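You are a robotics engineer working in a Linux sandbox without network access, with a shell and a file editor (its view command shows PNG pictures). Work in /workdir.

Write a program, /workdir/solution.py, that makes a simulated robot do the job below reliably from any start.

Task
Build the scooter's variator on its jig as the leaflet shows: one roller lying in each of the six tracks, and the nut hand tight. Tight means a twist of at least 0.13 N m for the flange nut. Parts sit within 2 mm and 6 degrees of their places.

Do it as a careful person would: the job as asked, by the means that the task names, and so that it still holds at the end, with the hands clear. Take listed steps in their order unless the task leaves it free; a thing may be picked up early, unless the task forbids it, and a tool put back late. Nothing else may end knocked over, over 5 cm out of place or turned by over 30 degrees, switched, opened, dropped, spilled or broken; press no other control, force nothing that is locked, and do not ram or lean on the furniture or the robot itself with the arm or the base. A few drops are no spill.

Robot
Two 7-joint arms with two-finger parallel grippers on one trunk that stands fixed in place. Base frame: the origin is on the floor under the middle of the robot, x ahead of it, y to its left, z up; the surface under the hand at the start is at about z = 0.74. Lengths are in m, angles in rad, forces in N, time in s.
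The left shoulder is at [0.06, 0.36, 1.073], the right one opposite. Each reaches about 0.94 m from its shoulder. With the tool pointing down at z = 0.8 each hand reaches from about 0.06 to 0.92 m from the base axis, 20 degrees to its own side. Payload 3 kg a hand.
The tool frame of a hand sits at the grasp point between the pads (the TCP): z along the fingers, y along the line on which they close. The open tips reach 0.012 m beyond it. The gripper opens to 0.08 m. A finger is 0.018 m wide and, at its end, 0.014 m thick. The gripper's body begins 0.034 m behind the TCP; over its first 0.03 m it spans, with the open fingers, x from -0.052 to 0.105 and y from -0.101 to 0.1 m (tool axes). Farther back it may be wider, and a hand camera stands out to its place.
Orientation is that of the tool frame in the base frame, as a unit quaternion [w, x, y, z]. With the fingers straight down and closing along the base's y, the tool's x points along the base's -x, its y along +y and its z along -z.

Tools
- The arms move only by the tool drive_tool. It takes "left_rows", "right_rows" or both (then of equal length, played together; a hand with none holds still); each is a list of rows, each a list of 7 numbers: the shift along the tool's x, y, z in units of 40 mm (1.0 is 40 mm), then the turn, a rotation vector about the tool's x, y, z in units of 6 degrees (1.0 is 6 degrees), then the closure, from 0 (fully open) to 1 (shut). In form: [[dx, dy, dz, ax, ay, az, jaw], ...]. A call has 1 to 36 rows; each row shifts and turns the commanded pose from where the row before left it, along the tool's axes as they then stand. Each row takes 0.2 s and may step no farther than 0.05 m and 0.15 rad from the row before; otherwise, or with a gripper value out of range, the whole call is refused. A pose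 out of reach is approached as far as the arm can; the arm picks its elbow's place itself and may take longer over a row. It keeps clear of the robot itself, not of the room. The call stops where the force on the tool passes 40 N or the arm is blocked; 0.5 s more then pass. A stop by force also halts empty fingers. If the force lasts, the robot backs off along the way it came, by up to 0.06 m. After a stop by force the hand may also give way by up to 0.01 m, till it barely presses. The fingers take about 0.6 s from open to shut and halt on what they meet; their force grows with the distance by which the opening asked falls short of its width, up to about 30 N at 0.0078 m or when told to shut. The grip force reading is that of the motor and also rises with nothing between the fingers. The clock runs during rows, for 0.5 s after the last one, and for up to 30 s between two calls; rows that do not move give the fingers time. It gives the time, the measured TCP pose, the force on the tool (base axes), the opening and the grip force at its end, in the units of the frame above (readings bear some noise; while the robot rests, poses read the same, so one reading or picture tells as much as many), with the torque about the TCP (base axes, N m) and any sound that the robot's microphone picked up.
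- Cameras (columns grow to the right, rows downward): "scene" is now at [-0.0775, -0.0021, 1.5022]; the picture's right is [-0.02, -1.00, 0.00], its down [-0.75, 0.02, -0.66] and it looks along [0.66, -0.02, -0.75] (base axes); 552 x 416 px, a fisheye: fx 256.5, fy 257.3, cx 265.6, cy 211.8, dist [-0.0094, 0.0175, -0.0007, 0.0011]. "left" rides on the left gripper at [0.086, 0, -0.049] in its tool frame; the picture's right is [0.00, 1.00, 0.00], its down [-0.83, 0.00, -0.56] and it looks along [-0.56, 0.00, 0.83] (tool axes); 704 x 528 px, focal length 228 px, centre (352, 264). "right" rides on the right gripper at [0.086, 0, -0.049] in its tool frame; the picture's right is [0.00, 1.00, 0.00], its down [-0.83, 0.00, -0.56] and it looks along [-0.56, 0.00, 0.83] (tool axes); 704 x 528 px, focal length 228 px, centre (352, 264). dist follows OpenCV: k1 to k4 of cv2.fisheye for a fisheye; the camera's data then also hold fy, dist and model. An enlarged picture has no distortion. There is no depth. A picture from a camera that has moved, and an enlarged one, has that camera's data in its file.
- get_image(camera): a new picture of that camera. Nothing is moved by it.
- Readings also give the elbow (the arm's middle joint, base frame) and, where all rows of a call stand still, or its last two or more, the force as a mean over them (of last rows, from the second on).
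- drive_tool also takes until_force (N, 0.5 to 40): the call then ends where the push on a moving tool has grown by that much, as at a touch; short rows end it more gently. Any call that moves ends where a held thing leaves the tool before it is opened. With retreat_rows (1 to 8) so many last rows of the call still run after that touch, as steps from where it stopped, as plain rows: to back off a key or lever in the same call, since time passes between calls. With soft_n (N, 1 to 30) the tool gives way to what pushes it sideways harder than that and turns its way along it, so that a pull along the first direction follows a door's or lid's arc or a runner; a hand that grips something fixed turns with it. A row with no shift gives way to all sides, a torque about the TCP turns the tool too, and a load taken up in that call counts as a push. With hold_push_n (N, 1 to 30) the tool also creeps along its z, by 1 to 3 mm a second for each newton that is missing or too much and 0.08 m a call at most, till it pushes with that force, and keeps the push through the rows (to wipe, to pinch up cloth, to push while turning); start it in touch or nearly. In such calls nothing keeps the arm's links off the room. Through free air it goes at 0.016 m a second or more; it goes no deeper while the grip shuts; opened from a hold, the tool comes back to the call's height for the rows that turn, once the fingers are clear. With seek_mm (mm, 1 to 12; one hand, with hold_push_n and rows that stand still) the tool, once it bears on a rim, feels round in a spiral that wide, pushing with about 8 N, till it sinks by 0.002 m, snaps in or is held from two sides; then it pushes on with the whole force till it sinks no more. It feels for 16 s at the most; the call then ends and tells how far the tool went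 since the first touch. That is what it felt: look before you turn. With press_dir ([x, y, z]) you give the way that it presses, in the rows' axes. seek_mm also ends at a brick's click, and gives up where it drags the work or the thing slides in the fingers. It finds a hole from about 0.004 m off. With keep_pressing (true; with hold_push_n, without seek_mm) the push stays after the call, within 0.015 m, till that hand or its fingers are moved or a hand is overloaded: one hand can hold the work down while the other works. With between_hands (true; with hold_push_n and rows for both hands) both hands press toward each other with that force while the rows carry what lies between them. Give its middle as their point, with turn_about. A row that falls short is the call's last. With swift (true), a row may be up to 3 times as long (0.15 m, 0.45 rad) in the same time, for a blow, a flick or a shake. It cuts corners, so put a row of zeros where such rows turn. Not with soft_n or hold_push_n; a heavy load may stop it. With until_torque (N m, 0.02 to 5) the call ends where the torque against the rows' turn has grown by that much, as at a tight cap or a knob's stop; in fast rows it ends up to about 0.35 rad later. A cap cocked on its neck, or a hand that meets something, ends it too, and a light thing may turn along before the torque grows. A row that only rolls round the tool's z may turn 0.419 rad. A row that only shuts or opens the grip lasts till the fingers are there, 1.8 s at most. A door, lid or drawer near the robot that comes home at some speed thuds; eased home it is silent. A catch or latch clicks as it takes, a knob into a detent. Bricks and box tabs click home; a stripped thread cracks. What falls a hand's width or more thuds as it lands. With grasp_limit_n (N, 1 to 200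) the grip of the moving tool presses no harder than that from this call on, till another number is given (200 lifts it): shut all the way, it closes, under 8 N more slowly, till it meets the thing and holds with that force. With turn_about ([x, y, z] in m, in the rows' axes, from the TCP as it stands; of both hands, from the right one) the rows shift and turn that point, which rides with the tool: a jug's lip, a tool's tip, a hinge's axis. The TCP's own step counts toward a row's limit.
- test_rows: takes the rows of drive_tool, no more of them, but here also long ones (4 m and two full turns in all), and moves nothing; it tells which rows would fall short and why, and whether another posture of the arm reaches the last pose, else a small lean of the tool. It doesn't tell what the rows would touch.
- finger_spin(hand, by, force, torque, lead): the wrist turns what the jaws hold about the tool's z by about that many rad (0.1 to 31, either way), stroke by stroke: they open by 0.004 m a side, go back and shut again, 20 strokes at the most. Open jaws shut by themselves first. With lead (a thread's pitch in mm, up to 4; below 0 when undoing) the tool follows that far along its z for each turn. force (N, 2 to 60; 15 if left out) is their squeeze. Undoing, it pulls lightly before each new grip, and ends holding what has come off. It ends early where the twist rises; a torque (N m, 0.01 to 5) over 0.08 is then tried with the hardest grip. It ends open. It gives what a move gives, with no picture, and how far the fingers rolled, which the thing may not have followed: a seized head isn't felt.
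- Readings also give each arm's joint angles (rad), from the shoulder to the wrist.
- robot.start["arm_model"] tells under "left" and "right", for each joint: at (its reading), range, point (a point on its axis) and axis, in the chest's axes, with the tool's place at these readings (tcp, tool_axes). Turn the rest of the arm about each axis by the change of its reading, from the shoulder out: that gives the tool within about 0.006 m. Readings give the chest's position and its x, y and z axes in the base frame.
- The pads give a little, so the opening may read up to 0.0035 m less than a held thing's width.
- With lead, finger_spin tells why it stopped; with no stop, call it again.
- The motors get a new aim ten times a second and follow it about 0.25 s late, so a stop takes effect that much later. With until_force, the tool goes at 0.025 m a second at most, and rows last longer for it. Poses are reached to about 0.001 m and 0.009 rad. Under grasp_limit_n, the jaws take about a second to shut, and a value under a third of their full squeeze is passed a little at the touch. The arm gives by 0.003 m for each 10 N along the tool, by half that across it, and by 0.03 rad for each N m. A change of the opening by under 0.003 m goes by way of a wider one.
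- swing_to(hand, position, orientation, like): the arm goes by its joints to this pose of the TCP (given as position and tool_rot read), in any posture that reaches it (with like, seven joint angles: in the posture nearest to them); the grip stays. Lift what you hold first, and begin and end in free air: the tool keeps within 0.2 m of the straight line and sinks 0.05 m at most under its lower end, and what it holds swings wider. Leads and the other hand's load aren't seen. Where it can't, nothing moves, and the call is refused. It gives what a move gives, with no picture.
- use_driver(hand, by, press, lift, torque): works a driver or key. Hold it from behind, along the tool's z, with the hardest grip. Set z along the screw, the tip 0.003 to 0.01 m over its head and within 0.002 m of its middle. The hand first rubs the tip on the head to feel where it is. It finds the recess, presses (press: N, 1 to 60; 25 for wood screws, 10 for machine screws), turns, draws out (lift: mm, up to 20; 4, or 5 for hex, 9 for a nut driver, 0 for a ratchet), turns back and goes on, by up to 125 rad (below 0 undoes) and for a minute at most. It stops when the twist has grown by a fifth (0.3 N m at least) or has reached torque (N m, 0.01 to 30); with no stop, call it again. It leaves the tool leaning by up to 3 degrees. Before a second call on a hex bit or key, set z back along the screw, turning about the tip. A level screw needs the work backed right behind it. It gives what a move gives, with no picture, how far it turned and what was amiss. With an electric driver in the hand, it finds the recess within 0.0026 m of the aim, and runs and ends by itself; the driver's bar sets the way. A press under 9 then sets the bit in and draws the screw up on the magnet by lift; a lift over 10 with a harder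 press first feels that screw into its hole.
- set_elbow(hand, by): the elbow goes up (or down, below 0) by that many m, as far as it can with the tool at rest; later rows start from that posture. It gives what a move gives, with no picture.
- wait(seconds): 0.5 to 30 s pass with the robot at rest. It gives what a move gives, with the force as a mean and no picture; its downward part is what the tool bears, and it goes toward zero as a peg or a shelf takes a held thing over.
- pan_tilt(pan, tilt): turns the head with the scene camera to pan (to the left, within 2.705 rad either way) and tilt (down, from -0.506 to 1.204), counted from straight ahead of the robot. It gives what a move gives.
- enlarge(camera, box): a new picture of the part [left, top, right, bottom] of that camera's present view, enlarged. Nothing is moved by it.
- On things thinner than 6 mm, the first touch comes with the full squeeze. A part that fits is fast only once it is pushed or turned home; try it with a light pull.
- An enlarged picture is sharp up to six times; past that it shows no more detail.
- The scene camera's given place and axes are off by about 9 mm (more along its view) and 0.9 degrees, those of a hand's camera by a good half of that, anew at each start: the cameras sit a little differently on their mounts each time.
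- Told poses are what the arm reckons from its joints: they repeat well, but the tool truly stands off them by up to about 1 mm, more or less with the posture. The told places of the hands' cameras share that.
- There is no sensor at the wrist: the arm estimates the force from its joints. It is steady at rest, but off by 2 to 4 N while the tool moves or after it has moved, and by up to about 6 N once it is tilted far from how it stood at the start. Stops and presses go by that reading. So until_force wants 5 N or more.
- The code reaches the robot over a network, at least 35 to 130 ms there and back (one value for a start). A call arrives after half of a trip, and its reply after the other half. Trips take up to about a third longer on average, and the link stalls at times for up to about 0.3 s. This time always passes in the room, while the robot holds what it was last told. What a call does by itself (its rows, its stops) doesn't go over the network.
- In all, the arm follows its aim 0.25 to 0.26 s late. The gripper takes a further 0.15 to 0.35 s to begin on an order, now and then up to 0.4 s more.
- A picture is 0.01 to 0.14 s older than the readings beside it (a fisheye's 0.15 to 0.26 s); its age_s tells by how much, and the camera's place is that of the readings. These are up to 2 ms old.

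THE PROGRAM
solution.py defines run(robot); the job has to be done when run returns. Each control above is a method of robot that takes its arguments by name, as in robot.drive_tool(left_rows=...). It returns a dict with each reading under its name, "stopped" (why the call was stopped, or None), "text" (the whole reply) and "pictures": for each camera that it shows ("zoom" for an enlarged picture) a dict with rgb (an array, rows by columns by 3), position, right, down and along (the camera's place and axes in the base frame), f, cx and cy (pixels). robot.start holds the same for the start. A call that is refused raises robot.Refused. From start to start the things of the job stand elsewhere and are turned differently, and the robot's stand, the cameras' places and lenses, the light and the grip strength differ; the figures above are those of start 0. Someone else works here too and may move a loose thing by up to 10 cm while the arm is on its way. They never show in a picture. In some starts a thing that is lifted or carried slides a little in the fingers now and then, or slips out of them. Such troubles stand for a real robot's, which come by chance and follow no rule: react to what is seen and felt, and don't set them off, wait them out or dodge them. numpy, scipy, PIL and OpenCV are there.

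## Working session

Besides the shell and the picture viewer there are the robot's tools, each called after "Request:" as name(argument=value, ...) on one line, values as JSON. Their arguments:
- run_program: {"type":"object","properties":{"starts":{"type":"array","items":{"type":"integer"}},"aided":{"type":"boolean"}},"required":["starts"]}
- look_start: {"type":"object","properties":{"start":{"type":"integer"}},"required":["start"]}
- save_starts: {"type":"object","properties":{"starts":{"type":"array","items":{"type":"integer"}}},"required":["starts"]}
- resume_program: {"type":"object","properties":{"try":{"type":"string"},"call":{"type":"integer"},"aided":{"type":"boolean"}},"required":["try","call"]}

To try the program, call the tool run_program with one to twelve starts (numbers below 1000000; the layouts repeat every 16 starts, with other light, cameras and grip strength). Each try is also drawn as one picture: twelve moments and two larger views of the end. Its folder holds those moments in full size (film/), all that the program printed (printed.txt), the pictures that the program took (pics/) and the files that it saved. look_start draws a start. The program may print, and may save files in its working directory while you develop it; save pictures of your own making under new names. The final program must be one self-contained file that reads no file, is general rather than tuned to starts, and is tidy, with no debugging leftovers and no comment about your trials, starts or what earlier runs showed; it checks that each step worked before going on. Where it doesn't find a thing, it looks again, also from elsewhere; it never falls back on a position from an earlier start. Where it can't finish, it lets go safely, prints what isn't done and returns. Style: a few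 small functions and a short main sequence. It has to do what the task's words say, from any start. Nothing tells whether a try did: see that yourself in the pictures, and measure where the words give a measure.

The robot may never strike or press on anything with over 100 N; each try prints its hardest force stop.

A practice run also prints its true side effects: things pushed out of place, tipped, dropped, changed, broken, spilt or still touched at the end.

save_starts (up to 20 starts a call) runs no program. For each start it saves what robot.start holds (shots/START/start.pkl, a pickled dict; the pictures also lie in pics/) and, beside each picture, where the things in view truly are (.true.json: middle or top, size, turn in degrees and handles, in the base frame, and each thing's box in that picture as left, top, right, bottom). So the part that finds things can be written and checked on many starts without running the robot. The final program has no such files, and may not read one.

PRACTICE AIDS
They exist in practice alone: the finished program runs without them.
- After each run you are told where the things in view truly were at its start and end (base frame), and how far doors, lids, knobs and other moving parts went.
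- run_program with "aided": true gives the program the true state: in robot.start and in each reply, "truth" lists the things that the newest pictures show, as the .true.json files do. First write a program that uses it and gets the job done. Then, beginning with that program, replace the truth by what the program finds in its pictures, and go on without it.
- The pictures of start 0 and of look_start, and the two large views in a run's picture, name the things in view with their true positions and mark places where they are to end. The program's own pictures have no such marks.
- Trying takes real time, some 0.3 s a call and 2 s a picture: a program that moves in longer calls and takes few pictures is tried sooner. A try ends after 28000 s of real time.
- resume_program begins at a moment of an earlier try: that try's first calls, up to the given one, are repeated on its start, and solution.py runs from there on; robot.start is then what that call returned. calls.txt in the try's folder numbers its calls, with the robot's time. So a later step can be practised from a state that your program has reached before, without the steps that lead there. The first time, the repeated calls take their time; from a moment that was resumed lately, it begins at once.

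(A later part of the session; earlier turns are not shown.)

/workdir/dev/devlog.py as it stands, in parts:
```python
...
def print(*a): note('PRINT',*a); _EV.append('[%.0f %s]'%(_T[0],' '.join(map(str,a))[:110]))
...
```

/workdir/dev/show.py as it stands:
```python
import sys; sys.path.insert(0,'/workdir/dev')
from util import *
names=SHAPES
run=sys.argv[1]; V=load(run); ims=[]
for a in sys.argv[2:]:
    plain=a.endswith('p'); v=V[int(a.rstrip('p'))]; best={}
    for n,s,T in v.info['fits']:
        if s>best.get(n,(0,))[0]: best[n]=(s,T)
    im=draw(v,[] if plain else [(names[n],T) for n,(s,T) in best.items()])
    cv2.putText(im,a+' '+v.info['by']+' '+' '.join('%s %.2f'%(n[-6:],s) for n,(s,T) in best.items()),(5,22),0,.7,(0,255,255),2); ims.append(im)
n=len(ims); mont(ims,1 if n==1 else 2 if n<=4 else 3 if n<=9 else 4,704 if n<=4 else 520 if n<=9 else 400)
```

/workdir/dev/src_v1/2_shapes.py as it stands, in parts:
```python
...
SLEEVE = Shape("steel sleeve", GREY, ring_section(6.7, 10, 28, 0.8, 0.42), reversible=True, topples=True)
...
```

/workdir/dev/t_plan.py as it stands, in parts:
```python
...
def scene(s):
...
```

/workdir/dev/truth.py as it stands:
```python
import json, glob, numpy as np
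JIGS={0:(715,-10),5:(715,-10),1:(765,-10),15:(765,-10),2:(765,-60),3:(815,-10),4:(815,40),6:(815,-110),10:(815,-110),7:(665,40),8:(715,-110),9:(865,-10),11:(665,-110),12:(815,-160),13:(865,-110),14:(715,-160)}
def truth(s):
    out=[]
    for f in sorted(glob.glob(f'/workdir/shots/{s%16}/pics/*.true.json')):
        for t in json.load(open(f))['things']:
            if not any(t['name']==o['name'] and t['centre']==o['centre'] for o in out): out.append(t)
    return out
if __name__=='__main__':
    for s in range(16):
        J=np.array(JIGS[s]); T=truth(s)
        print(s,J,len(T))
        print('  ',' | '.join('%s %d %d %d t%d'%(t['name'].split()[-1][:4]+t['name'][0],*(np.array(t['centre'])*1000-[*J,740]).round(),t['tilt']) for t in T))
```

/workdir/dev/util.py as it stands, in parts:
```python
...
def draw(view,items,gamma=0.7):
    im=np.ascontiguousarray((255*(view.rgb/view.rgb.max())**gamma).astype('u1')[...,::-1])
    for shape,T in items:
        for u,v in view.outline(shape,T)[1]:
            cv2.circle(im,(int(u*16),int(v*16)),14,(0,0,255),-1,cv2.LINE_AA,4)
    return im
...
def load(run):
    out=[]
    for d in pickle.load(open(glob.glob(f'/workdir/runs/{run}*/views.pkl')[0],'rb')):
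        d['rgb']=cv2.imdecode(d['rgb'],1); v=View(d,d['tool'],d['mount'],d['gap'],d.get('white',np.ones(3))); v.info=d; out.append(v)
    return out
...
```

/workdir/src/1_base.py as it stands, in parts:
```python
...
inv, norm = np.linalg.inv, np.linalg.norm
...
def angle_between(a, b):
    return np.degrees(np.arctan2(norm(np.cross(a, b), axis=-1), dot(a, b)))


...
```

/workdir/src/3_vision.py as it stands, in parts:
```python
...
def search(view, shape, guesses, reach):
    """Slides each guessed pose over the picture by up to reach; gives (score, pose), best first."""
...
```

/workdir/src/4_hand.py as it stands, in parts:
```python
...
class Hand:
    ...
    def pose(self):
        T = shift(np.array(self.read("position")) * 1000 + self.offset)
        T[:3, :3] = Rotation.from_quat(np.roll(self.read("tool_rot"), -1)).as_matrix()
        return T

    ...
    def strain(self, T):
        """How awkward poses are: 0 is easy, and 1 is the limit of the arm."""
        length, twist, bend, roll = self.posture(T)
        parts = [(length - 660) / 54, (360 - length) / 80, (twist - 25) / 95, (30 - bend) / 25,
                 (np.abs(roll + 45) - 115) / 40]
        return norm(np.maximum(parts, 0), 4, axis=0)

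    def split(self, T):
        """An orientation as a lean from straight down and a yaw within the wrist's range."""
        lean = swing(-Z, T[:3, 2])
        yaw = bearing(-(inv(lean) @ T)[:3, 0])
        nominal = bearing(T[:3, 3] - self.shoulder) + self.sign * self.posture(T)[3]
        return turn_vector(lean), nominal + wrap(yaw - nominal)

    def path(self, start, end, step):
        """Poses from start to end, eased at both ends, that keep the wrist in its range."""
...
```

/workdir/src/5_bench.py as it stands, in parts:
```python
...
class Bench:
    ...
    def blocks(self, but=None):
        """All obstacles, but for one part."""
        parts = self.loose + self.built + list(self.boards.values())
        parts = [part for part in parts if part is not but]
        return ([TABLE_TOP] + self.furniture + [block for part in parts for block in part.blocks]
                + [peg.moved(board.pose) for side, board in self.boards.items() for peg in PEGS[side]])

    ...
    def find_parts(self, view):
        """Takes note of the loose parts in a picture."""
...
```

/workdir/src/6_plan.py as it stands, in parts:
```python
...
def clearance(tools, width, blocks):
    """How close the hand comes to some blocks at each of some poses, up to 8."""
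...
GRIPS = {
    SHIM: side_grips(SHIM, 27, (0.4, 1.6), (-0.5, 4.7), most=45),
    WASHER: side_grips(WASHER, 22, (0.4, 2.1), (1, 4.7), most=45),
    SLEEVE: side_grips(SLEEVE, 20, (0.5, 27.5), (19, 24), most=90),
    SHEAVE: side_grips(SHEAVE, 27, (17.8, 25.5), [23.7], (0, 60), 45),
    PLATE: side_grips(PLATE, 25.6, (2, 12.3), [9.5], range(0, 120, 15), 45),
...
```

View /tmp/m.png

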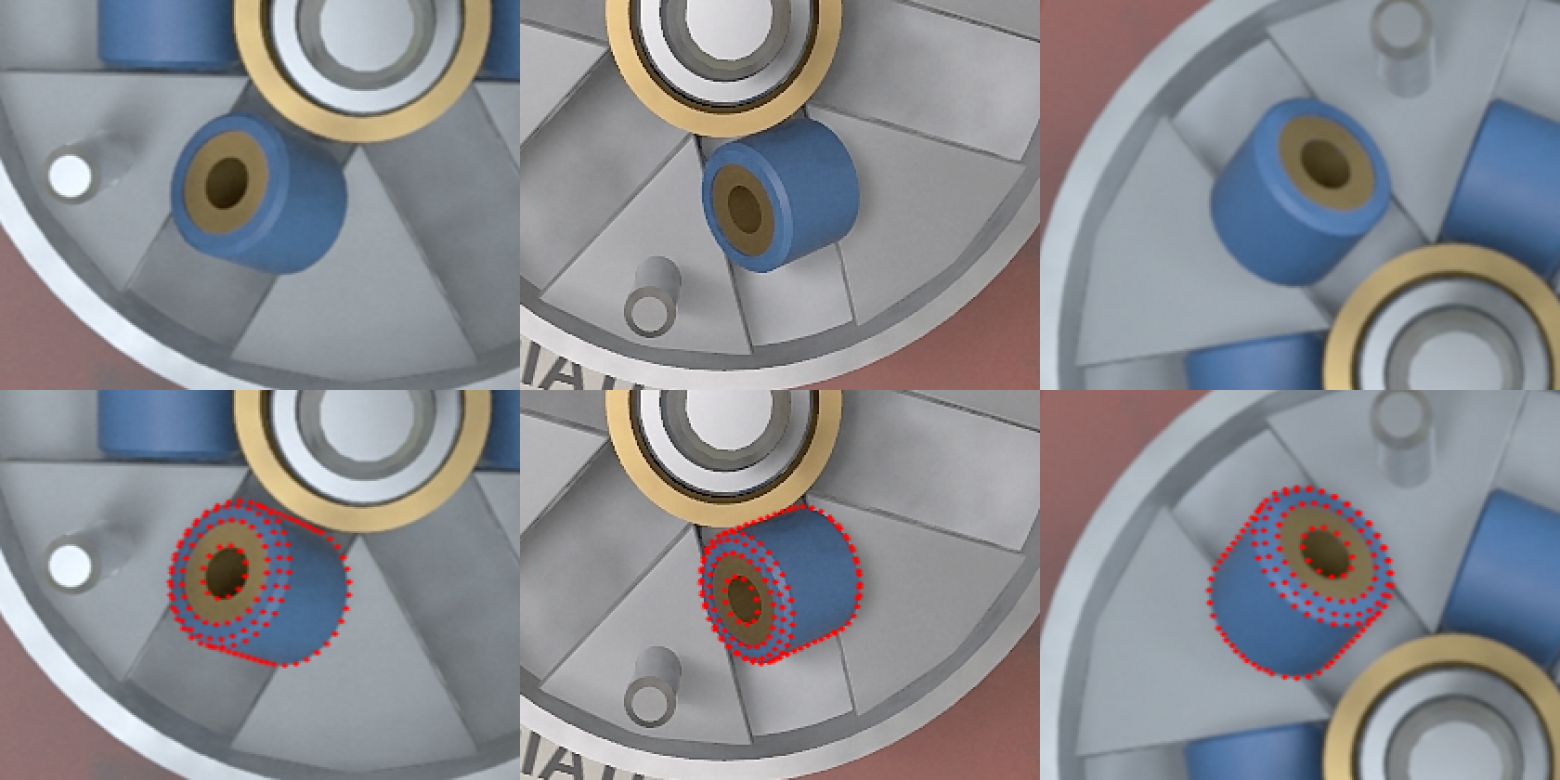

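```bash
cd /workdir && grep -h -B1 " held " runs/017*/log.txt runs/018*/log.txt | grep -v "^--" | paste - - | awk '{print}' | sed 's/ \+/ /g' | grep -v roller | python3 -c "
import sys,re,numpy as np
for l in sys.stdin:
    m=re.search(r'fit \w+ \d+ (\D+) (\S+) .*change \[(.*?)\] \[(.*?)\]',l)
    if not m: continue
    c=np.array(m[3].split(),float); r=np.array(m[4].split(),float)
    if np.linalg.norm(c)>.9 or np.linalg.norm(r)>2: print(m[1],m[2],c,r)
"; echo; grep -n "PICK\|PRINT\|CHECK\|CHOOSE\|inspect " runs/018_start41/log.txt | grep -v "look\|travel" | cut -c1-220 | head -40
```

```text
guide bush 0.61 [ 0.25  0.05 -0.07] [-0.56  2.67 -0.08]
guide bush 0.69 [ 0.36 -0.07  0.  ] [0.99 5.71 0.01]
dark shim 0.66 [-1.34 -0.07 -0.33] [ 0.83 -0.5   0.1 ]
steel sleeve 0.63 [-0.29 -0.05  1.  ] [ 0.21 -0.2   0.05]
guide bush 0.63 [-0.26 -0.   -1.3 ] [-0.11 -0.31 -0.03]
guide bush 0.62 [0.2  0.01 0.09] [-0.07  2.42  0.04]
guide bush 0.60 [-0.39 -0.03 -1.15] [-0.08 -0.12  0.12]
flange nut 0.68 [1.   0.09 0.51] [-0.88  0.11 -0.01]

93:  88.1 c57   CHOOSE cpu 0.07 ('left', np.float64(8.3), array([696.34, 377.48, 763.03]), False)
96:  92.6 c59   inspect dark shim 0.68 [696.34 376.85 761.35] ax[ 0. -0.  1.] yaw 0.7 moved [ 0.   -0.63 -0.68]
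97:  92.6 c59   PICK dark shim left cost 8.47 w 27 lean 38 tip 38 -> lean 38 tip 38 goal [864.78  -9.38 812.  ] ax[0. 0. 1.] yaw 167.1 held [-1.08  0.    6.32] gz 73.0
114: 120.3 c71   CHECK dark shim True missing 0 [([0.0, -0.2, 47.9], 1.0)] strays []
115: 120.3 c71   CHOOSE cpu 0.04 ('left', np.float64(8.4), array([810.84, 291.79, 765.87]), False)
119: 126.5 c74   inspect NOT FOUND
120: 126.5 c74   CHOOSE cpu 1.77 ('right', np.float64(17.3), array([640.22, 161.58, 749.99]), False)
125: 141.6 c78   inspect NOT FOUND
131: 156.4 c82   CHOOSE cpu 0.04 ('left', np.float64(8.4), array([810.85, 291.1 , 765.75]), False)
135: 164.1 c85   inspect NOT FOUND
136: 164.1 c85   CHOOSE cpu 1.54 ('right', np.float64(13.7), array([640.38, 216.67, 749.99]), False)
141: 178.4 c89   inspect NOT FOUND
142: 178.4 c89   CHOOSE cpu 1.37 ('right', np.float64(15.0), array([640.7 , 246.58, 750.01]), False)
146: 183.2 c92   inspect NOT FOUND
147: 183.2 c92   CHOOSE cpu 1.18 ('left', np.float64(18.7), array([640.74, 329.02, 749.93]), True)
152: 198.2 c96   inspect NOT FOUND
159: 201.8 c100  CHOOSE cpu 0.04 ('left', np.float64(8.3), array([810.95, 291.61, 765.89]), False)
163: 209.7 c103  inspect NOT FOUND
164: 209.7 c103  PRINT Setback: the steel sleeve could not be brought into a good grip.
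175: 228.3 c111  CHECK steel sleeve False missing 1 [] strays []
176: 228.3 c111  CHOOSE cpu 0.05 ('left', np.float64(8.7), array([811.08, 291.97, 765.92]), False)
181: 238.9 c115  inspect NOT FOUND
182: 238.9 c115  CHOOSE cpu 1.70 ('right', np.float64(13.0), array([640.79, 219.51, 750.  ]), False)
187: 253.8 c119  inspect NOT FOUND
188: 253.8 c119  CHOOSE cpu 1.20 ('left', np.float64(18.5), array([641.37, 281.36, 749.98]), True)
193: 268.6 c123  inspect NOT FOUND
194: 268.6 c123  CHOOSE cpu 1.40 ('right', np.float64(16.4), array([641.01, 260.59, 749.97]), False)
198: 281.6 c126  inspect steel sleeve 0.45 [654.87 245.94 748.02] ax[-0.99  0.01  0.14] yaw 179.2 moved [  0.   -14.45   0.02]
199: 281.6 c126  PICK steel sleeve right cost 15.00 w 20 lean 44 tip 44 -> lean 38 tip -38 goal [864.78  -9.38 796.  ] ax[0. 0. 1.] yaw 32.1 held [-1.42  0.   11.44] gz 70.0
204: 289.5 c130  PRINT Setback: the fingers missed the steel sleeve.
218: 316.5 c140  CHECK steel sleeve False missing 1 [] strays []
219: 316.5 c140  CHOOSE cpu 0.05 ('left', np.float64(8.7), array([811.03, 291.19, 765.74]), False)
224: 326.9 c144  inspect NOT FOUND
225: 326.9 c144  CHOOSE cpu 2.14 ('right', np.float64(13.1), array([640.82, 201.56, 749.99]), False)
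230: 342.1 c148  inspect NOT FOUND
231: 342.1 c148  CHOOSE cpu 2.13 ('right', np.float64(14.3), array([640.64, 181.24, 749.99]), False)
235: 348.2 c151  inspect NOT FOUND
241: 363.4 c155  CHOOSE cpu 0.05 ('left', np.float64(8.4), array([810.93, 291.17, 765.72]), False)
245: 371.3 c158  inspect NOT FOUND
252: 377.0 c162  CHOOSE cpu 0.05 ('left', np.float64(8.9), array([810.97, 291.41, 765.86]), False)
```

```bash
cd /workdir && sed -n '/CHECK dark/,$p' runs/018_start44/log.txt | cut -c1-220 | head -48
```

```text
 132.4 c76   CHECK dark shim True missing 0 [([-0.7, -0.2, 48.2], 1.0)] strays []
 132.4 c76   CHOOSE cpu 0.67 ('left', np.float64(4.5), array([782.32, 269.41, 753.74]), True)
 137.8 c77       r travel<park<inspect 20 [ 400.1 -479.7  998.9] err [ 0.1   0.3  -1.14] 0.3 gap 44.7 F [0.4 0.8 2.3] Mz 0.20 st 0.70  
 142.3 c78       l travel<inspect<fetch 17 [790.2 265.8 817.2] err [-0.07 -0.36 -1.32] 0.4 gap 26.7 F [0.1 0.5 0.4] Mz 0.18 st 0.00  
 142.3 c79     look 36 left inspect [782.32 269.41 753.74] 35.00
 142.3 c79   inspect steel sleeve 0.71 [782.41 268.89 739.36] ax[-0.  0.  1.] yaw 1.2 moved [ 0.04 -0.51 -0.38]
 142.3 c79   PICK steel sleeve left cost 0.24 w 20 lean 0 tip -0 -> lean 0 tip -0 goal [645.67 -84.28 740.5 ] ax[0. 0. 1.] yaw -45.0 held [ 0.   0.  17.5] gz 14.5
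 144.0 c80       l travel<pick<pick 4 [782.5 268.2 805.5] err [ 0.19 -0.7  -0.36] 0.5 gap 26.7 F [-0.3  0.2  1.3] Mz 0.20 st 0.00  
 146.0 c81       l feel<pick<pick 7 [782.8 268.7 769.6] err [ 0.49 -0.21 -1.26] 0.2 gap 26.7 F [-0.2  1.8  1.1] Mz 0.11 st 0.00  
 147.2 c82       l set_gap<pick<pick 1 [782.6 268.2 770. ] err [ 0.29 -0.71 -0.86] 0.3 gap 18.6 F [-0.1  1.3  0.8] Mz 0.10 st 0.00  
 148.5 c83       l move<pick<pick 4 [782.5 268.6 790.4] err [ 0.19 -0.3  -0.46] 0.3 gap 0.0 F [ 0.5 -0.6  1.8] Mz 0.01 st 0.00 STOP RAISED 
 148.5 c83   PRINT Setback: the steel sleeve has slipped out of the fingers.
 149.5 c84       l set_gap<let_go<clear_hands 1 [782.4 268.6 790.4] err [-0.1  0.   0. ] 0.0 gap 8.1 F [ 0.4 -0.8  1.9] Mz 0.01 st 0.00  
 151.0 c85       l move<let_go<clear_hands 5 [782.8 268.4 835.2] err [ 0.3 -0.2 -0.2] 0.0 gap 8.1 F [-0.2 -0.7  1. ] Mz 0.06 st 0.00  
 153.9 c86       l travel<scan<recover 7 [723.2 267.2 965.7] err [0.11 0.49 0.14] 0.3 gap 80.0 F [ 0.1 -0.3  0.5] Mz -0.01 st 0.00  
 153.9 c87     look 37 left scan [677.   269.13 740.  ] 125
 153.9 c88     look 38 left scan [827.   268.56 740.  ] 125
 153.9 c88   scan 428.52 cpu 0.50 [('sheave', 0.83, 780, 185, 766), ('sleeve', 0.53, 804, 276, 750)]
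 158.3 c89       l travel<park<view_work 16 [ 400.9  481.6 1000.1] err [0.88 1.61 0.1 ] 0.3 gap 80.0 F [ 1.2 -0.8  0.6] Mz -0.02 st 0.69  
 162.6 c90       r travel<view_work<check_work 19 [ 800.8 -161.2  906.9] err [-0.92 -0.28  0.59] 0.3 gap 44.7 F [-1.1  2.8  0.9] Mz 0.01 st 0.37  
 162.6 c91     look 39 right view_work [ 815.39 -159.92  812.  ] 52
 162.6 c91     fit check_seat 39 steel sleeve 0.08 [ 815.47 -159.87  803.59] ax[0.02 0.01 1.  ] yaw 61.7
 162.6 c91   CHECK steel sleeve False missing 1 [] strays []
 162.6 c91   CHOOSE cpu 0.03 None
 162.6 c91   PRINT Setback: there is no way to take hold of the steel sleeve.
 167.4 c92       r travel<park<scan 20 [ 401.3 -480.7  999.9] err [ 1.3  -0.7  -0.14] 0.3 gap 44.7 F [ 0.4  1.3 -0.4] Mz 0.00 st 0.69  
 170.9 c93       l travel<scan<recover 15 [723.1 266.4 965.7] err [ 0.01 -0.31  0.14] 0.3 gap 80.0 F [-0.4  0.2  1.1] Mz -0.03 st 0.00  
 170.9 c94     look 40 left scan [677.   269.13 740.  ] 125
 170.9 c95     look 41 left scan [827.   268.56 740.  ] 125
 170.9 c95   scan 428.52 cpu 0.88 [('sheave', 0.83, 780, 185, 766), ('sleeve', 0.52, 803, 276, 750)]
 175.6 c96       l travel<park<view_work 16 [ 399.9  479.6 1000.4] err [-0.12 -0.39  0.4 ] 0.4 gap 80.0 F [-0.3 -1.3 -1.8] Mz 0.04 st 0.69  
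 180.0 c97       r travel<view_work<check_work 19 [ 801.7 -161.1  905.1] err [-0.02 -0.18 -1.21] 0.5 gap 44.7 F [-0.1  2.5  1.4] Mz 0.09 st 0.42  
 180.0 c98     look 42 right view_work [ 815.39 -159.92  812.  ] 52
 180.0 c98     fit check_seat 42 steel sleeve 0.10 [ 814.59 -160.15  803.32] ax[0.03 0.01 1.  ] yaw 61.7
 180.0 c98   CHECK steel sleeve False missing 1 [] strays []
 180.0 c98   CHOOSE cpu 0.03 None
 180.0 c98   PRINT Setback: there is no way to take hold of the steel sleeve.
 184.7 c99       r travel<park<scan 20 [ 400.5 -480.7  997.1] err [ 0.5  -0.7  -2.94] 0.6 gap 44.7 F [ 0.2  1.5 -0.3] Mz 0.09 st 0.73  
 188.3 c100      l travel<scan<recover 15 [724.  268.5 964.4] err [ 0.91  1.79 -1.16] 0.4 gap 80.0 F [-0.1  0.7  0.8] Mz -0.02 st 0.00  
 188.3 c101    look 43 left scan [677.   269.13 740.  ] 125
 188.3 c102    look 44 left scan [827.   268.56 740.  ] 125
 188.3 c102  scan 428.52 cpu 0.90 [('sheave', 0.83, 780, 185, 766), ('sleeve', 0.53, 803, 276, 750)]
 193.0 c103      l travel<park<view_work 16 [ 399.5  480.  1000. ] err [-0.52  0.01  0.  ] 0.3 gap 80.0 F [1.4 0.2 1.7] Mz 0.17 st 0.72  
 197.4 c104      r travel<view_work<check_work 19 [ 801.3 -160.3  905.4] err [-0.42  0.62 -0.91] 0.2 gap 44.7 F [-0.1 -1.5  1.6] Mz 0.10 st 0.40  
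 197.4 c105    look 45 right view_work [ 815.39 -159.92  812.  ] 52
 197.4 c105    fit check_seat 45 steel sleeve 0.09 [ 814.7  -159.71  801.84] ax[ 0.01 -0.01  1.  ] yaw 61.6
 197.4 c105  CHECK steel sleeve False missing 1 [] strays []
 197.4 c105  CHOOSE cpu 0.03 None
```

```bash
cd /workdir && grep "look.*inspect" runs/018_start41/log.txt | head -8 | cut -c1-120;  python3 dev/show.py 018_start41 36p 37p 38p 39p
```

```text
  92.6 c59     look 32 left inspect [696.34 377.48 763.03] 38.50
 126.5 c73     look 35 left inspect [810.84 291.79 765.87] 35.00
 126.5 c74     look 36 left inspect [810.84 291.79 765.87] 130
 141.6 c77     look 37 right inspect [640.22 161.58 749.99] 35.00
 141.6 c78     look 38 right inspect [640.22 161.58 749.99] 130
 164.1 c84     look 41 left inspect [810.85 291.1  765.75] 35.00
 164.1 c85     look 42 left inspect [810.85 291.1  765.75] 130
 178.4 c88     look 43 right inspect [640.38 216.67 749.99] 35.00
```

View /tmp/m.png

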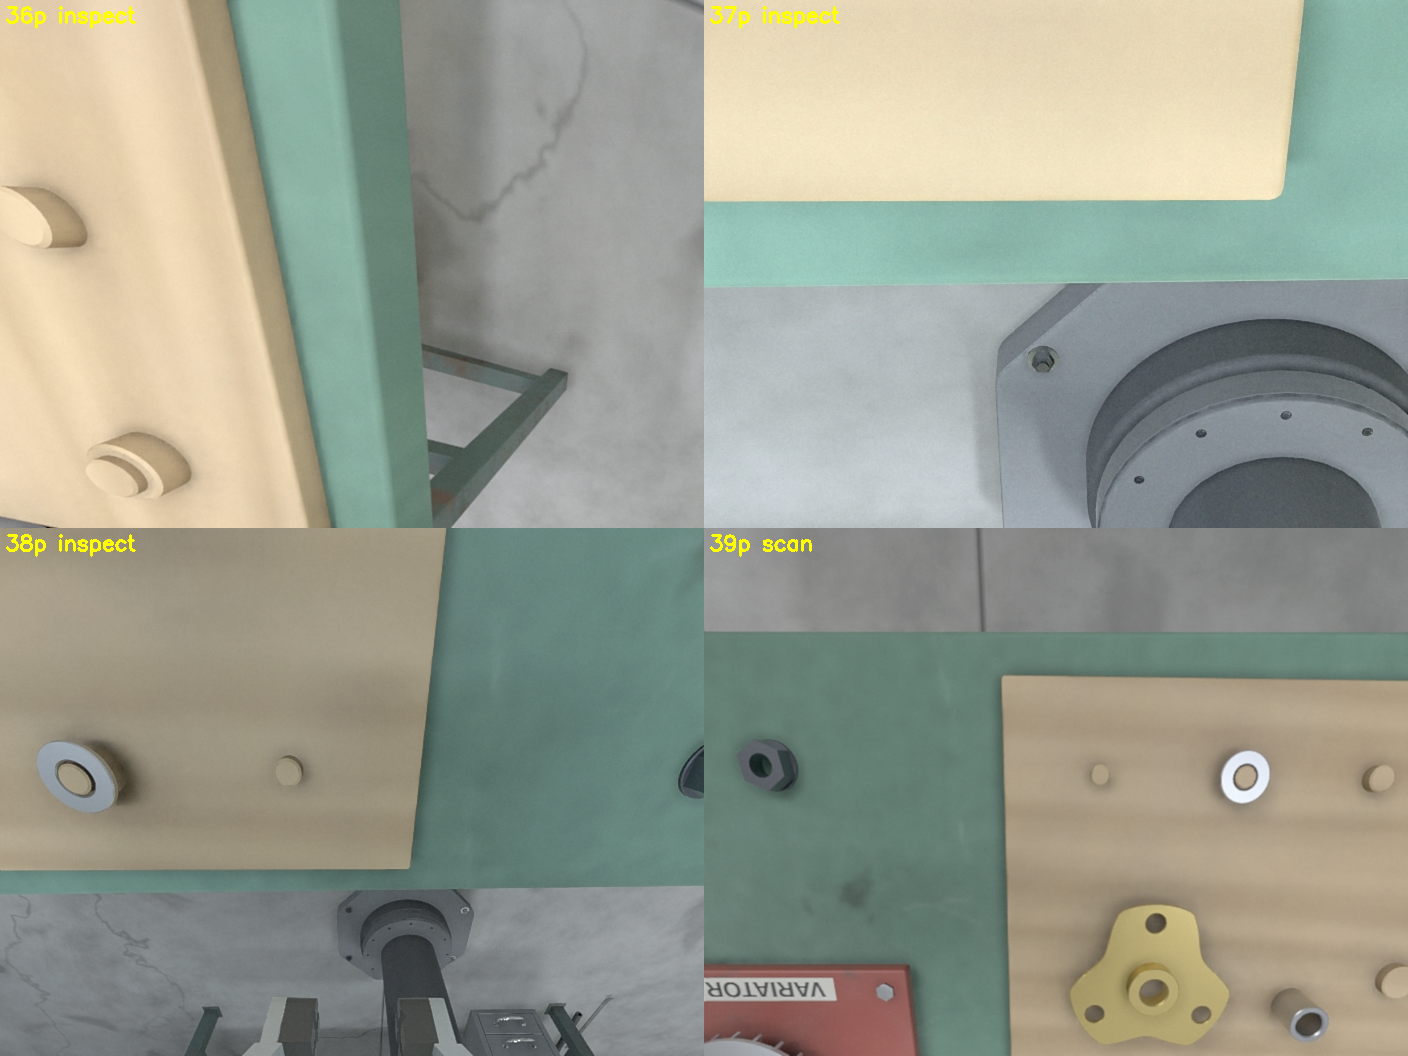

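```bash
cd /workdir && cat > /tmp/z.py <<'EOF'
import sys,re; sys.path.insert(0,'/workdir/dev')
from t_plan import *
B=scene(12); V=load('018_start44')
B.sightings=[p for p in B.sightings if p.shape is not SLEEVE]
B.find_parts(V[38])
p=[p for p in B.loose if p.shape is SLEEVE][0]; print(p.pose,p.middle,p.score,[b.pose[:3,3] for b in B.boards.values()])
h=B.hands[1]
T=(p.pose@SLEEVE.likenesses)[:,None]@np.array([g.tool for g in GRIPS[SLEEVE]])
T=T.reshape(-1,4,4); lean=angle_between(T[:,:3,2],-Z); T=T[lean<30]; print(len(T),h.strain(T).min())
for b in B.blocks(p):
    c=clearance(T,20,[b])
    if c.max()<3: print(b,c.max())
cv2.imwrite('/tmp/m.png',draw(V[38],[(SLEEVE,p.pose)]))
EOF
python3 /tmp/z.py
```

```text
import 0.6565811634063721 {'dark shim': 110, 'bright washer': 110, 'steel sleeve': 170, 'sliding sheave': 52, 'ramp plate': 328, 'guide bush': 661, 'flange nut': 478, 'pin': 55, 'roller': 182}
[[  0.01  -0.29   0.96 790.12]
 [  0.     0.96   0.29 271.92]
 [ -1.    -0.     0.01 749.65]
 [  0.     0.     0.     1.  ]] [803.52 275.97 749.8 ] 0.5298471322191071 [array([ 716.17, -430.41,  739.6 ]), array([740.04, 115.92, 739.84])]
260 0.0
Block(top=12, radius=0.0, bore=-inf, half=(100.0, 140.0), frame=array([[  1.  ,  -0.  ,   0.  , 740.04],
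       [  0.  ,   1.  ,   0.  , 115.92],
       [ -0.  ,  -0.  ,   1.  , 739.84],
       [  0.  ,   0.  ,   0.  ,   1.  ]])) 0.08767356474299959
```

View /tmp/m.png

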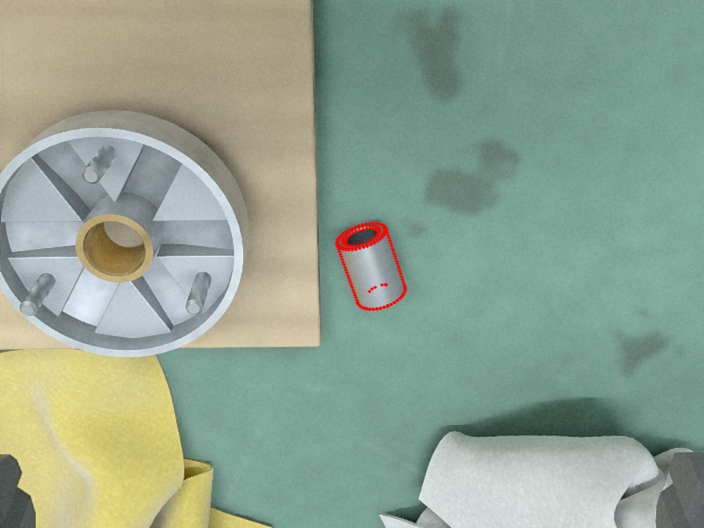

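```bash
cd /workdir && grep -A9 "PICK roller right cost 2[0-9]" runs/018_start47/log.txt | grep -v "look\|fit " | cut -c1-200 | head -44; echo; grep -B12 -A3 "out of reach" runs/018_start41/log.txt | grep -v "look" | cut -c1-200 | head -40
```

```text
 317.2 c155  PICK roller right cost 21.01 w 17.00 lean 21 tip -15 -> lean 18 tip 6 goal [577.49  -0.35 747.88] ax[0.48 0.82 0.31] yaw 121.8 held [ 7.  -0.  13.5] gz 9.9
 344.9 c156      r travel<pick<pick 35 [755.1 -32.8 860.9] err [ 0.2   0.38 -0.1 ] 0.3 gap 23.9 F [-0.4  1.   0.8] Mz 0.08 st 0.00  
 347.1 c157      r feel<pick<pick 7 [752.7 -26.  833.8] err [ 0.65 -1.1   6.69] 0.3 gap 23.9 F [-0.4  0.7  0.6] Mz 0.12 st 0.00 STOP stopped in row 7 (right hand): the force on the tool changed by as 
 347.1 c157  PRINT Setback: something is in the way of the fingers at the roller.
 348.2 c158      r set_gap<let_go<clear_hands 1 [752.9 -25.6 833.4] err [ 0.2  0.4 -0.4] 0.0 gap 31.0 F [-0.6  1.2  0.7] Mz 0.19 st 0.00  
 349.8 c159      r move<let_go<clear_hands 5 [752.5 -26.  878.5] err [-0.2  0.  -0.3] 0.1 gap 31.0 F [0.4 0.  0.8] Mz -0.06 st 0.00  
 352.6 c160      r travel<scan<recover 8 [666.3 -19.9 981.2] err [-0.36  0.1  -0.07] 0.5 gap 80.0 F [0.2 1.2 0.6] Mz 0.01 st 0.00  
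 352.6 c162  scan -15.16 cpu 1.49 [('roller', 0.66, 656, 50, 748), ('roller', 0.59, 624, -41, 748)]
--
 363.1 c165  PICK roller right cost 20.02 w 17.00 lean 21 tip -15 -> lean 13 tip -2 goal [585.94   1.92 747.88] ax[-0.82  0.48  0.31] yaw -169.1 held [ 7.  -0.  13.5] gz 9.9
 390.6 c166      r travel<pick<pick 35 [754.5 -34.2 860.3] err [ 0.06  0.42 -0.58] 0.1 gap 23.9 F [1.2 0.5 0.3] Mz 0.08 st 0.00  
 392.7 c167      r feel<pick<pick 7 [752.8 -27.8 833.9] err [ 1.2  -1.46  6.91] 0.1 gap 23.9 F [0.4 0.7 0.1] Mz 0.05 st 0.00 STOP stopped in row 7 (right hand): the force on the tool passed its limit 
 392.7 c167  PRINT Setback: something is in the way of the fingers at the roller.
 393.6 c168      r set_gap<let_go<clear_hands 1 [752.4 -26.5 834.3] err [-0.4  1.3  0.4] 0.2 gap 30.6 F [1.3 3.5 1.4] Mz 0.01 st 0.00  
 395.2 c169      r move<let_go<clear_hands 5 [752.8 -28.3 878.5] err [ 0.  -0.5 -0.4] 0.1 gap 31.0 F [-1.3  0.7  0.2] Mz -0.28 st 0.00  
 397.9 c170      r travel<scan<recover 8 [666.7 -21.  980.3] err [ 0.04  0.8  -0.97] 0.2 gap 80.0 F [-0.1  0.   0.7] Mz -0.16 st 0.00  
 397.9 c172  scan -16.96 cpu 1.52 [('roller', 0.66, 656, 50, 748), ('roller', 0.6, 625, -41, 748)]
--
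 408.5 c175  PICK roller right cost 23.54 w 17.00 lean 21 tip -15 -> lean 19 tip 6 goal [585.94   1.92 747.88] ax[-0.82  0.48  0.31] yaw -148.2 held [ 7.  -0.  13.5] gz 9.9
 438.4 c176      r travel<pick<pick 35 [754.7 -34.6 861.1] err [-0.06 -0.28 -0.36] 0.2 gap 23.9 F [-0.6 -0.1 -1.5] Mz 0.06 st 0.00  
 440.4 c177      r feel<pick<pick 7 [752.1 -26.6 828.1] err [ 0.18 -0.55  0.53] 0.3 gap 23.9 F [-1.   0.1  0.5] Mz 0.22 st 0.00  
 441.5 c178      r set_gap<pick<pick 1 [752.3 -26.6 834.5] err [ 0.38 -0.55  6.93] 0.5 gap 0.0 F [-7.2 -1.5 10.1] Mz 0.01 st 0.00 STOP out of reach 
 443.1 c179      r set_gap<pick<pick 1 [752.3 -27.  834.5] err [ 0.  -0.4  0. ] 0.0 gap 23.9 F [-0.8 -0.3  0.7] Mz -0.02 st 0.00  
 443.1 c179  PRINT Setback: the fingers missed the roller.
 444.1 c180      r set_gap<let_go<clear_hands 1 [752.3 -26.6 834.7] err [0.  0.4 0.2] 0.1 gap 30.8 F [-1.4  1.3  1.1] Mz -0.10 st 0.00  
 445.7 c181      r move<let_go<clear_hands 5 [752.9 -26.3 872.8] err [ 0.6  0.7 -6.7] 0.5 gap 31.0 F [-0.9  0.3  0.1] Mz -0.11 st 0.00 STOP out of reach 
 445.7 c181  PRINT Setback: the right hand was stopped: out of reach.
 446.6 c182      r set_gap<let_go<clear_hands 1 [752.2 -26.7 872.8] err [-0.7 -0.4  0. ] 0.5 gap 38.0 F [-0.4  0.6 -0.4] Mz 0.07 st 0.00  
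--
 461.4 c189  PICK roller right cost 21.56 w 17.00 lean 15 tip 15 -> lean 48 tip 43 goal [577.49  -0.35 747.88] ax[0.48 0.82 0.31] yaw -1.8 held [-7.  -0.  13.5] gz 9.9
 480.6 c190      r travel<pick<pick 6 [749.9 -22.6 861.8] err [ 0.31  0.56 -0.18] 0.2 gap 23.6 F [0.8 0.5 1. ] Mz 0.22 st 0.12  
 482.6 c191      r feel<pick<pick 7 [750.1 -22.9 827.1] err [0.51 0.26 0.12] 0.4 gap 23.6 F [-0.5  1.3  0.6] Mz -0.06 st 0.11  
 484.0 c192      r set_gap<pick<pick 1 [749.9 -22.6 833.3] err [0.31 0.56 6.32] 0.5 gap 0.0 F [-4.  -2.   8.8] Mz 0.07 st 0.11 STOP out of reach 
 486.0 c193      r set_gap<pick<pick 1 [750.  -23.  833.5] err [ 0.1 -0.4  0.2] 0.2 gap 23.9 F [-1.1  0.5  0.1] Mz 0.00 st 0.11  
 486.0 c193  PRINT Setback: the fingers missed the roller.
 487.2 c194      r set_gap<let_go<clear_hands 1 [750.  -23.  833.5] err [0. 0. 0.] 0.0 gap 31.0 F [-1.   0.4  0.1] Mz -0.02 st 0.11  
 488.8 c195      r move<let_go<clear_hands 5 [749.5 -23.  871.5] err [-0.5  0.  -7. ] 0.0 gap 31.0 F [-0.1  0.5 -0.4] Mz -0.04 st 0.12 STOP out of reach 
 488.8 c195  PRINT Setback: the right hand was stopped: out of reach.
 489.9 c196      r set_gap<let_go<clear_hands 1 [749.4 -22.6 871.5] err [-0.1  0.4  0. ] 0.0 gap 38.0 F [-0.1 -0.1  0.3] Mz -0.09 st 0.12  

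 727.9 c294    fit check_seat 149 steel sleeve 0.15 [865.22  -8.18 828.86] ax[-0. -0.  1.] yaw 62.3
 727.9 c294  CHECK steel sleeve False missing 1 [] strays []
 727.9 c294  CHOOSE cpu 0.04 ('left', np.float64(9.9), array([810.29, 292.91, 765.85]), False)
 733.2 c295      r travel<park<inspect 22 [ 400.  -480.2 1000.1] err [ 0.  -0.2  0.1] 0.1 gap 44.8 F [-0.4  0.5 -0.1] Mz 0.02 st 0.71  
 738.5 c296      l travel<inspect<fetch 21 [806.2 280.  821.1] err [-0.5  -0.35 -0.05] 0.2 gap 27.0 F [-0.1  0.  -0.6] Mz 0.07 st 0.06  
 738.5 c297  inspect steel sleeve 0.65 [810.9  292.44 750.37] ax[-0.   -0.01  1.  ] yaw 0.3 moved [ 0.59 -0.62 -1.48]
 738.5 c297  PICK steel sleeve left cost 8.86 w 20 lean 37 tip 37 -> lean 38 tip 38 goal [864.78  -9.38 796.  ] ax[0. 0. 1.] yaw 167.1 held [-1.66  0.   15.38] gz 70.0
 748.2 c299      l travel<pick<pick 41 [808.8 299.2 812.2] err [ 0.24 -0.75 -0.36] 0.4 gap 27.0 F [-0.3 -1.4  0.7] Mz -0.07 st 0.27  
 750.2 c300      l feel<pick<pick 7 [808.8 300.1 777.6] err [0.11 0.12 0.04] 0.4 gap 27.0 F [-0.3 -1.3  2.2] Mz 0.00 st 0.28  
 751.2 c301      l set_gap<pick<pick 1 [808.6 300.6 777.2] err [-0.09  0.62 -0.36] 0.3 gap 19.0 F [-0.1 -1.7  0.6] Mz 0.00 st 0.29  
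 752.5 c302      l move<pick<pick 4 [808.4 300.2 797.5] err [-0.22  0.24 -0.06] 0.3 gap 19.0 F [-0.5 -2.8  0.6] Mz 0.00 st 0.28  
 763.3 c304      l travel<carry<slide_on_shaft 57 [850.   26.7 888.5] err [-6.2  34.16 12.76] 32.6 gap 19.0 F [ 1.8 -3.9  0.1] Mz 0.22 st 0.55 STOP out of reach 
 763.3 c304  PRINT Setback: the left hand was stopped: out of reach.
 764.7 c305      l travel<carry<set_down 10 [809.3   8.  876.2] err [102.33  49.38  79.  ] 21.1 gap 19.0 F [ 0.8 -2.8  0.2] Mz 0.00 st 0.27 STOP out of reach 
 764.7 c305  PRINT Setback: the left hand was stopped: out of reach.
 764.7 c305  PRINT Not done: the nut is not tight; parts not built in: steel sleeve (1), sliding sheave (1), roller (6), ramp plate (1), guide bush (3), bright washer (1), flange nut (1).
 765.9 c306      l travel<carry<set_down 10 [796.2   4.6 873.1] err [104.06  47.05  76.14] 28.2 gap 19.0 F [ 1.8 -3.3 -0.6] Mz 0.28 st 0.19 STOP out of reach 
 772.6 c307      l travel<park<run 31 [ 398.7  478.  1000.7] err [-1.28 -1.96  0.73] 0.5 gap 19.0 F [ 0.9  0.1 -0.6] Mz -0.06 st 0.71  
```

```bash
cd /workdir && ls runs/018_start41; tail -12 runs/018_start41/calls.txt | cut -c1-400; python3 - <<'EOF'
import pickle,glob
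s=pickle.load(open(glob.glob('/workdir/shots/*/start.pkl')[0],'rb'))
for j in s['arm_model']['left']['joints'] if 'joints' in s['arm_model']['left'] else s['arm_model']['left'].items(): print(j)
EOF
grep "l travel\|l feel" runs/018_start41/log.txt | tail -12 | cut -c1-150
```

```text
calls.txt
film
film.png
log.txt
pics
printed.txt
solution.py
views.pkl
296 738.5 s drive_tool
297 738.6 s enlarge
298 746.7 s drive_tool
299 748.2 s drive_tool
300 750.2 s drive_tool
301 751.2 s drive_tool
302 752.5 s drive_tool
303 760.3 s drive_tool
304 763.3 s drive_tool
305 764.7 s drive_tool
306 765.9 s drive_tool
307 772.6 s drive_tool
('at', [0.25936, 0.02164, 0.09704, 2.1403, -0.00244, 0.97948, 0.35832])
('range', [[-2.86234, 2.86234], [-1.72788, 1.72788], [-2.86234, 2.86234], [0.10472, 3.03687], [-2.86234, 2.86234], [-0.57596, 3.12414], [-3.64774, 2.07694]])
('point', [[0.06, 0.36, 0.0], [0.06, 0.36, 0.0], [0.0666, 0.3582, 0.3159], [0.1439, 0.3295, 0.3142], [0.4857, 0.2019, 0.1687], [0.4857, 0.2019, 0.1687], [0.5682, 0.171, 0.0617]])
('axis', [[0.0, 0.0, -1.0], [0.2565, 0.9666, 0.0], [-0.0209, 0.0055, -0.9998], [0.3489, 0.9372, -0.0021], [-0.7778, 0.2908, 0.5572], [0.3502, 0.9367, 0.0], [-0.0004, 0.0002, 1.0]])
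('slides', [False, False, False, False, False, False, False])
('tcp', [0.5682, 0.171, -0.0383])
('tool_axes', [[-1.0, -0.0005, -0.0004], [-0.0005, 1.0, -0.0002], [0.0004, -0.0002, -1.0]])
 697.5 c278      l travel<scan<find 8 [772.8 400.5 957.1] err [ 0.02 -0.59  0.61] 0.4 gap 79.4 F [ 1.1  1.8 -0.2] Mz -0.05 st 0.19  
 705.1 c281      l travel<inspect<fetch 21 [521.5 357.4 821.9] err [-0.4  -0.55  0.78] 0.4 gap 26.6 F [ 1.  -0.7  0.4] Mz -0.02 st 0.94  
 711.1 c284      l travel<inspect<fetch 21 [654.8 391.  809.9] err [-0.2  -0.3  -0.07] 0.3 gap 26.6 F [ 0.7  0.5 -0.2] Mz 0.14 st 0.00  
 717.1 c289      l travel<scan<recover 7 [772.1 389.6 957.1] err [-0.71  0.03  0.61] 0.5 gap 79.8 F [0.3 0.7 1.3] Mz 0.23 st 0.16  
 722.7 c292      l travel<park<view_work 15 [ 399.7  480.2 1000.1] err [-0.28  0.24  0.13] 0.4 gap 79.8 F [0.6 0.1 0.3] Mz -0.09 st 0.70  
 738.5 c296      l travel<inspect<fetch 21 [806.2 280.  821.1] err [-0.5  -0.35 -0.05] 0.2 gap 27.0 F [-0.1  0.  -0.6] Mz 0.07 st 0.06  
 748.2 c299      l travel<pick<pick 41 [808.8 299.2 812.2] err [ 0.24 -0.75 -0.36] 0.4 gap 27.0 F [-0.3 -1.4  0.7] Mz -0.07 st 0.27  
 750.2 c300      l feel<pick<pick 7 [808.8 300.1 777.6] err [0.11 0.12 0.04] 0.4 gap 27.0 F [-0.3 -1.3  2.2] Mz 0.00 st 0.28  
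 763.3 c304      l travel<carry<slide_on_shaft 57 [850.   26.7 888.5] err [-6.2  34.16 12.76] 32.6 gap 19.0 F [ 1.8 -3.9  0.1] Mz 0.22 st 0.55 STOP ou
 764.7 c305      l travel<carry<set_down 10 [809.3   8.  876.2] err [102.33  49.38  79.  ] 21.1 gap 19.0 F [ 0.8 -2.8  0.2] Mz 0.00 st 0.27 STOP out o
 765.9 c306      l travel<carry<set_down 10 [796.2   4.6 873.1] err [104.06  47.05  76.14] 28.2 gap 19.0 F [ 1.8 -3.3 -0.6] Mz 0.28 st 0.19 STOP out o
 772.6 c307      l travel<park<run 31 [ 398.7  478.  1000.7] err [-1.28 -1.96  0.73] 0.5 gap 19.0 F [ 0.9  0.1 -0.6] Mz -0.06 st 0.71  
```

```bash
cd /workdir && cat dev/exp_common.py dev/e8.py; sed -n 1,20p dev/e7.py; grep "mount" runs/018_start{32,39,47,40}/log.txt | cut -c1-200
```

```text
def st(h,tag,goal=None):
    e='err %s %s'%(h.pose[:3,3]-(h.aim if goal is None else goal)[:3,3],turn_vector(h.pose@inv(h.aim if goal is None else goal)))
    extra=[l for l in h.reading['text'].split('\n') if not l.startswith(('time','left','right','chest','head'))]
    print(tag,'t',h.reading['time'],h.pose[:3,3],e,'gap %.1f'%h.gap,'F',h.read('wrist_force'),'M',h.read('wrist_torque'),'post',np.array(h.posture(h.pose)).round(),'q',np.degrees(h.read('joint angles')).round(),extra or '')
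def run(robot):
    t0=time.time()
    try: body(robot)
    finally: _dump(); print('real',time.time()-t0,time.strftime('%X'))
def body(robot):
    L,R=Hand(robot,'left'),Hand(robot,'right')
    L.park(); J=find_jig(R)
    for h,o in ((R,L),(L,R)):
        o.park(); calibrate(h,J)
        for y in (95,285,475):
            p=apply(h.jig,(-40,y*h.sign,0))
            h.move(h.facing(p,320,0)); st(h,'station')
            for x in (-145,35): h.look(apply(h.jig,(x,y*h.sign,0)),115)
            if y==285: h.look(apply(h.jig,(-75,y*h.sign,0)),220)
    _LOG[0]['jigs']=dict(left=L.jig,right=R.jig)
def body(robot):
    L,R=hands(robot); L.jaw=1.0
    JL=shift((714.45,-9.5,739.2)); st(L,'start')
    H=shift((-0.1,0.1,15.3))@turn(Y*180)
    def nut():
        v=L.look(JL[:3,3]+Z*103,28)
        sc,T=locate(v,NUT,[placed(v.tool@H,JL[:3,3]+Z*z) for z in (93,96,99,102)],2,(.2,.2,2,1,1,10)); print('  nut',v.index,round(sc,2),T[:3,3]-JL[:3,3],bearing(T[:3,0]),T[:3,2])
        return T[2,3]
    L.move(shift(-Z*8)@L.aim,step=1,until_force=10); st(L,'down')
    G=placed(attitude(bearing(-L.pose[:3,0])),JL[:3,3]+Z*(99+16.5)); c=JL[:3,3]
    def about(a,dz=0): return shift(c-Z*dz)@turn(-Z*a)@shift(-c)@G
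    total=0
    def ramp(a,b,step,dz0,dz1):
        n=int(np.ceil(abs(b-a)/step)); return [about(a+(b-a)*k/n,dz0+(dz1-dz0)*k/n) for k in range(1,n+1)]
    dz=0; a=0; got=0
    for k in range(16):
        L.jaw=1-27/80
        a=got-60*np.floor((got+90)/60)
        L.play([L.aim]+ramp(got+.01,a,24,dz,dz)+[about(a,dz)],0.6,swift=True); st(L,'  back')
        if k%3==0 or dz>5.5: dz=JL[2,3]+99-nut()
runs/018_start32/log.txt:  33.9 c17   mount [-1.66 -0.48  6.49] [ 0.4   0.33 -0.39] jig [714.73  -9.54 739.6 ] ax[0. 0. 1.] yaw 0.2 [0.22 0.07 0.23 0.12 0.13 0.15]
runs/018_start32/log.txt:  76.4 c44   mount [-4.12  0.33  3.78] [0.48 0.18 0.13] jig [715.1   -9.81 740.22] ax[0. 0. 1.] yaw -0.1 [0.18 0.09 0.11 0.08 0.07 0.1 ]
runs/018_start39/log.txt:  32.9 c17   mount [ 0.96 -6.69  1.14] [ 0.05 -0.56 -0.07] jig [665.15  39.92 740.14] ax[0. 0. 1.] yaw -0.2 [0.11 0.13 0.15 0.12 0.14 0.1 ]
runs/018_start39/log.txt:  75.8 c44   mount [ 1.2  -5.14  3.8 ] [ 0.23 -0.05  0.2 ] jig [665.56  39.33 740.99] ax[0. 0. 1.] yaw -0.3 [0.17 0.13 0.16 0.2  0.19 0.24]
runs/018_start47/log.txt:  34.4 c17   mount [-5.62 -1.9  13.  ] [-0.04 -0.04  0.27] jig [765.51 -10.84 741.12] ax[0. 0. 1.] yaw -0.3 [0.17 0.14 0.24 0.12 0.14]
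runs/018_start47/log.txt:  76.8 c44   mount [-6.31  1.65 -0.18] [ 0.99 -0.11 -0.29] jig [764.79  -9.95 739.58] ax[0. 0. 1.] yaw 0.1 [0.14 0.14 0.08 0.12 0.11 0.05]
runs/018_start40/log.txt:  34.0 c16   mount [ 2.94 -2.75 -1.79] [ 0.25 -0.26  0.01] jig [ 715.37 -109.77  740.37] ax[0. 0. 1.] yaw -0.1 [0.18 0.24 0.15 0.09 0.07 0.18]
runs/018_start40/log.txt:  77.2 c43   mount [0.14 1.   4.59] [-0.23  0.2   0.22] jig [ 714.53 -109.98  740.73] ax[0. 0. 1.] yaw -0.2 [0.09 0.1  0.13 0.13 0.15 0.09]
```

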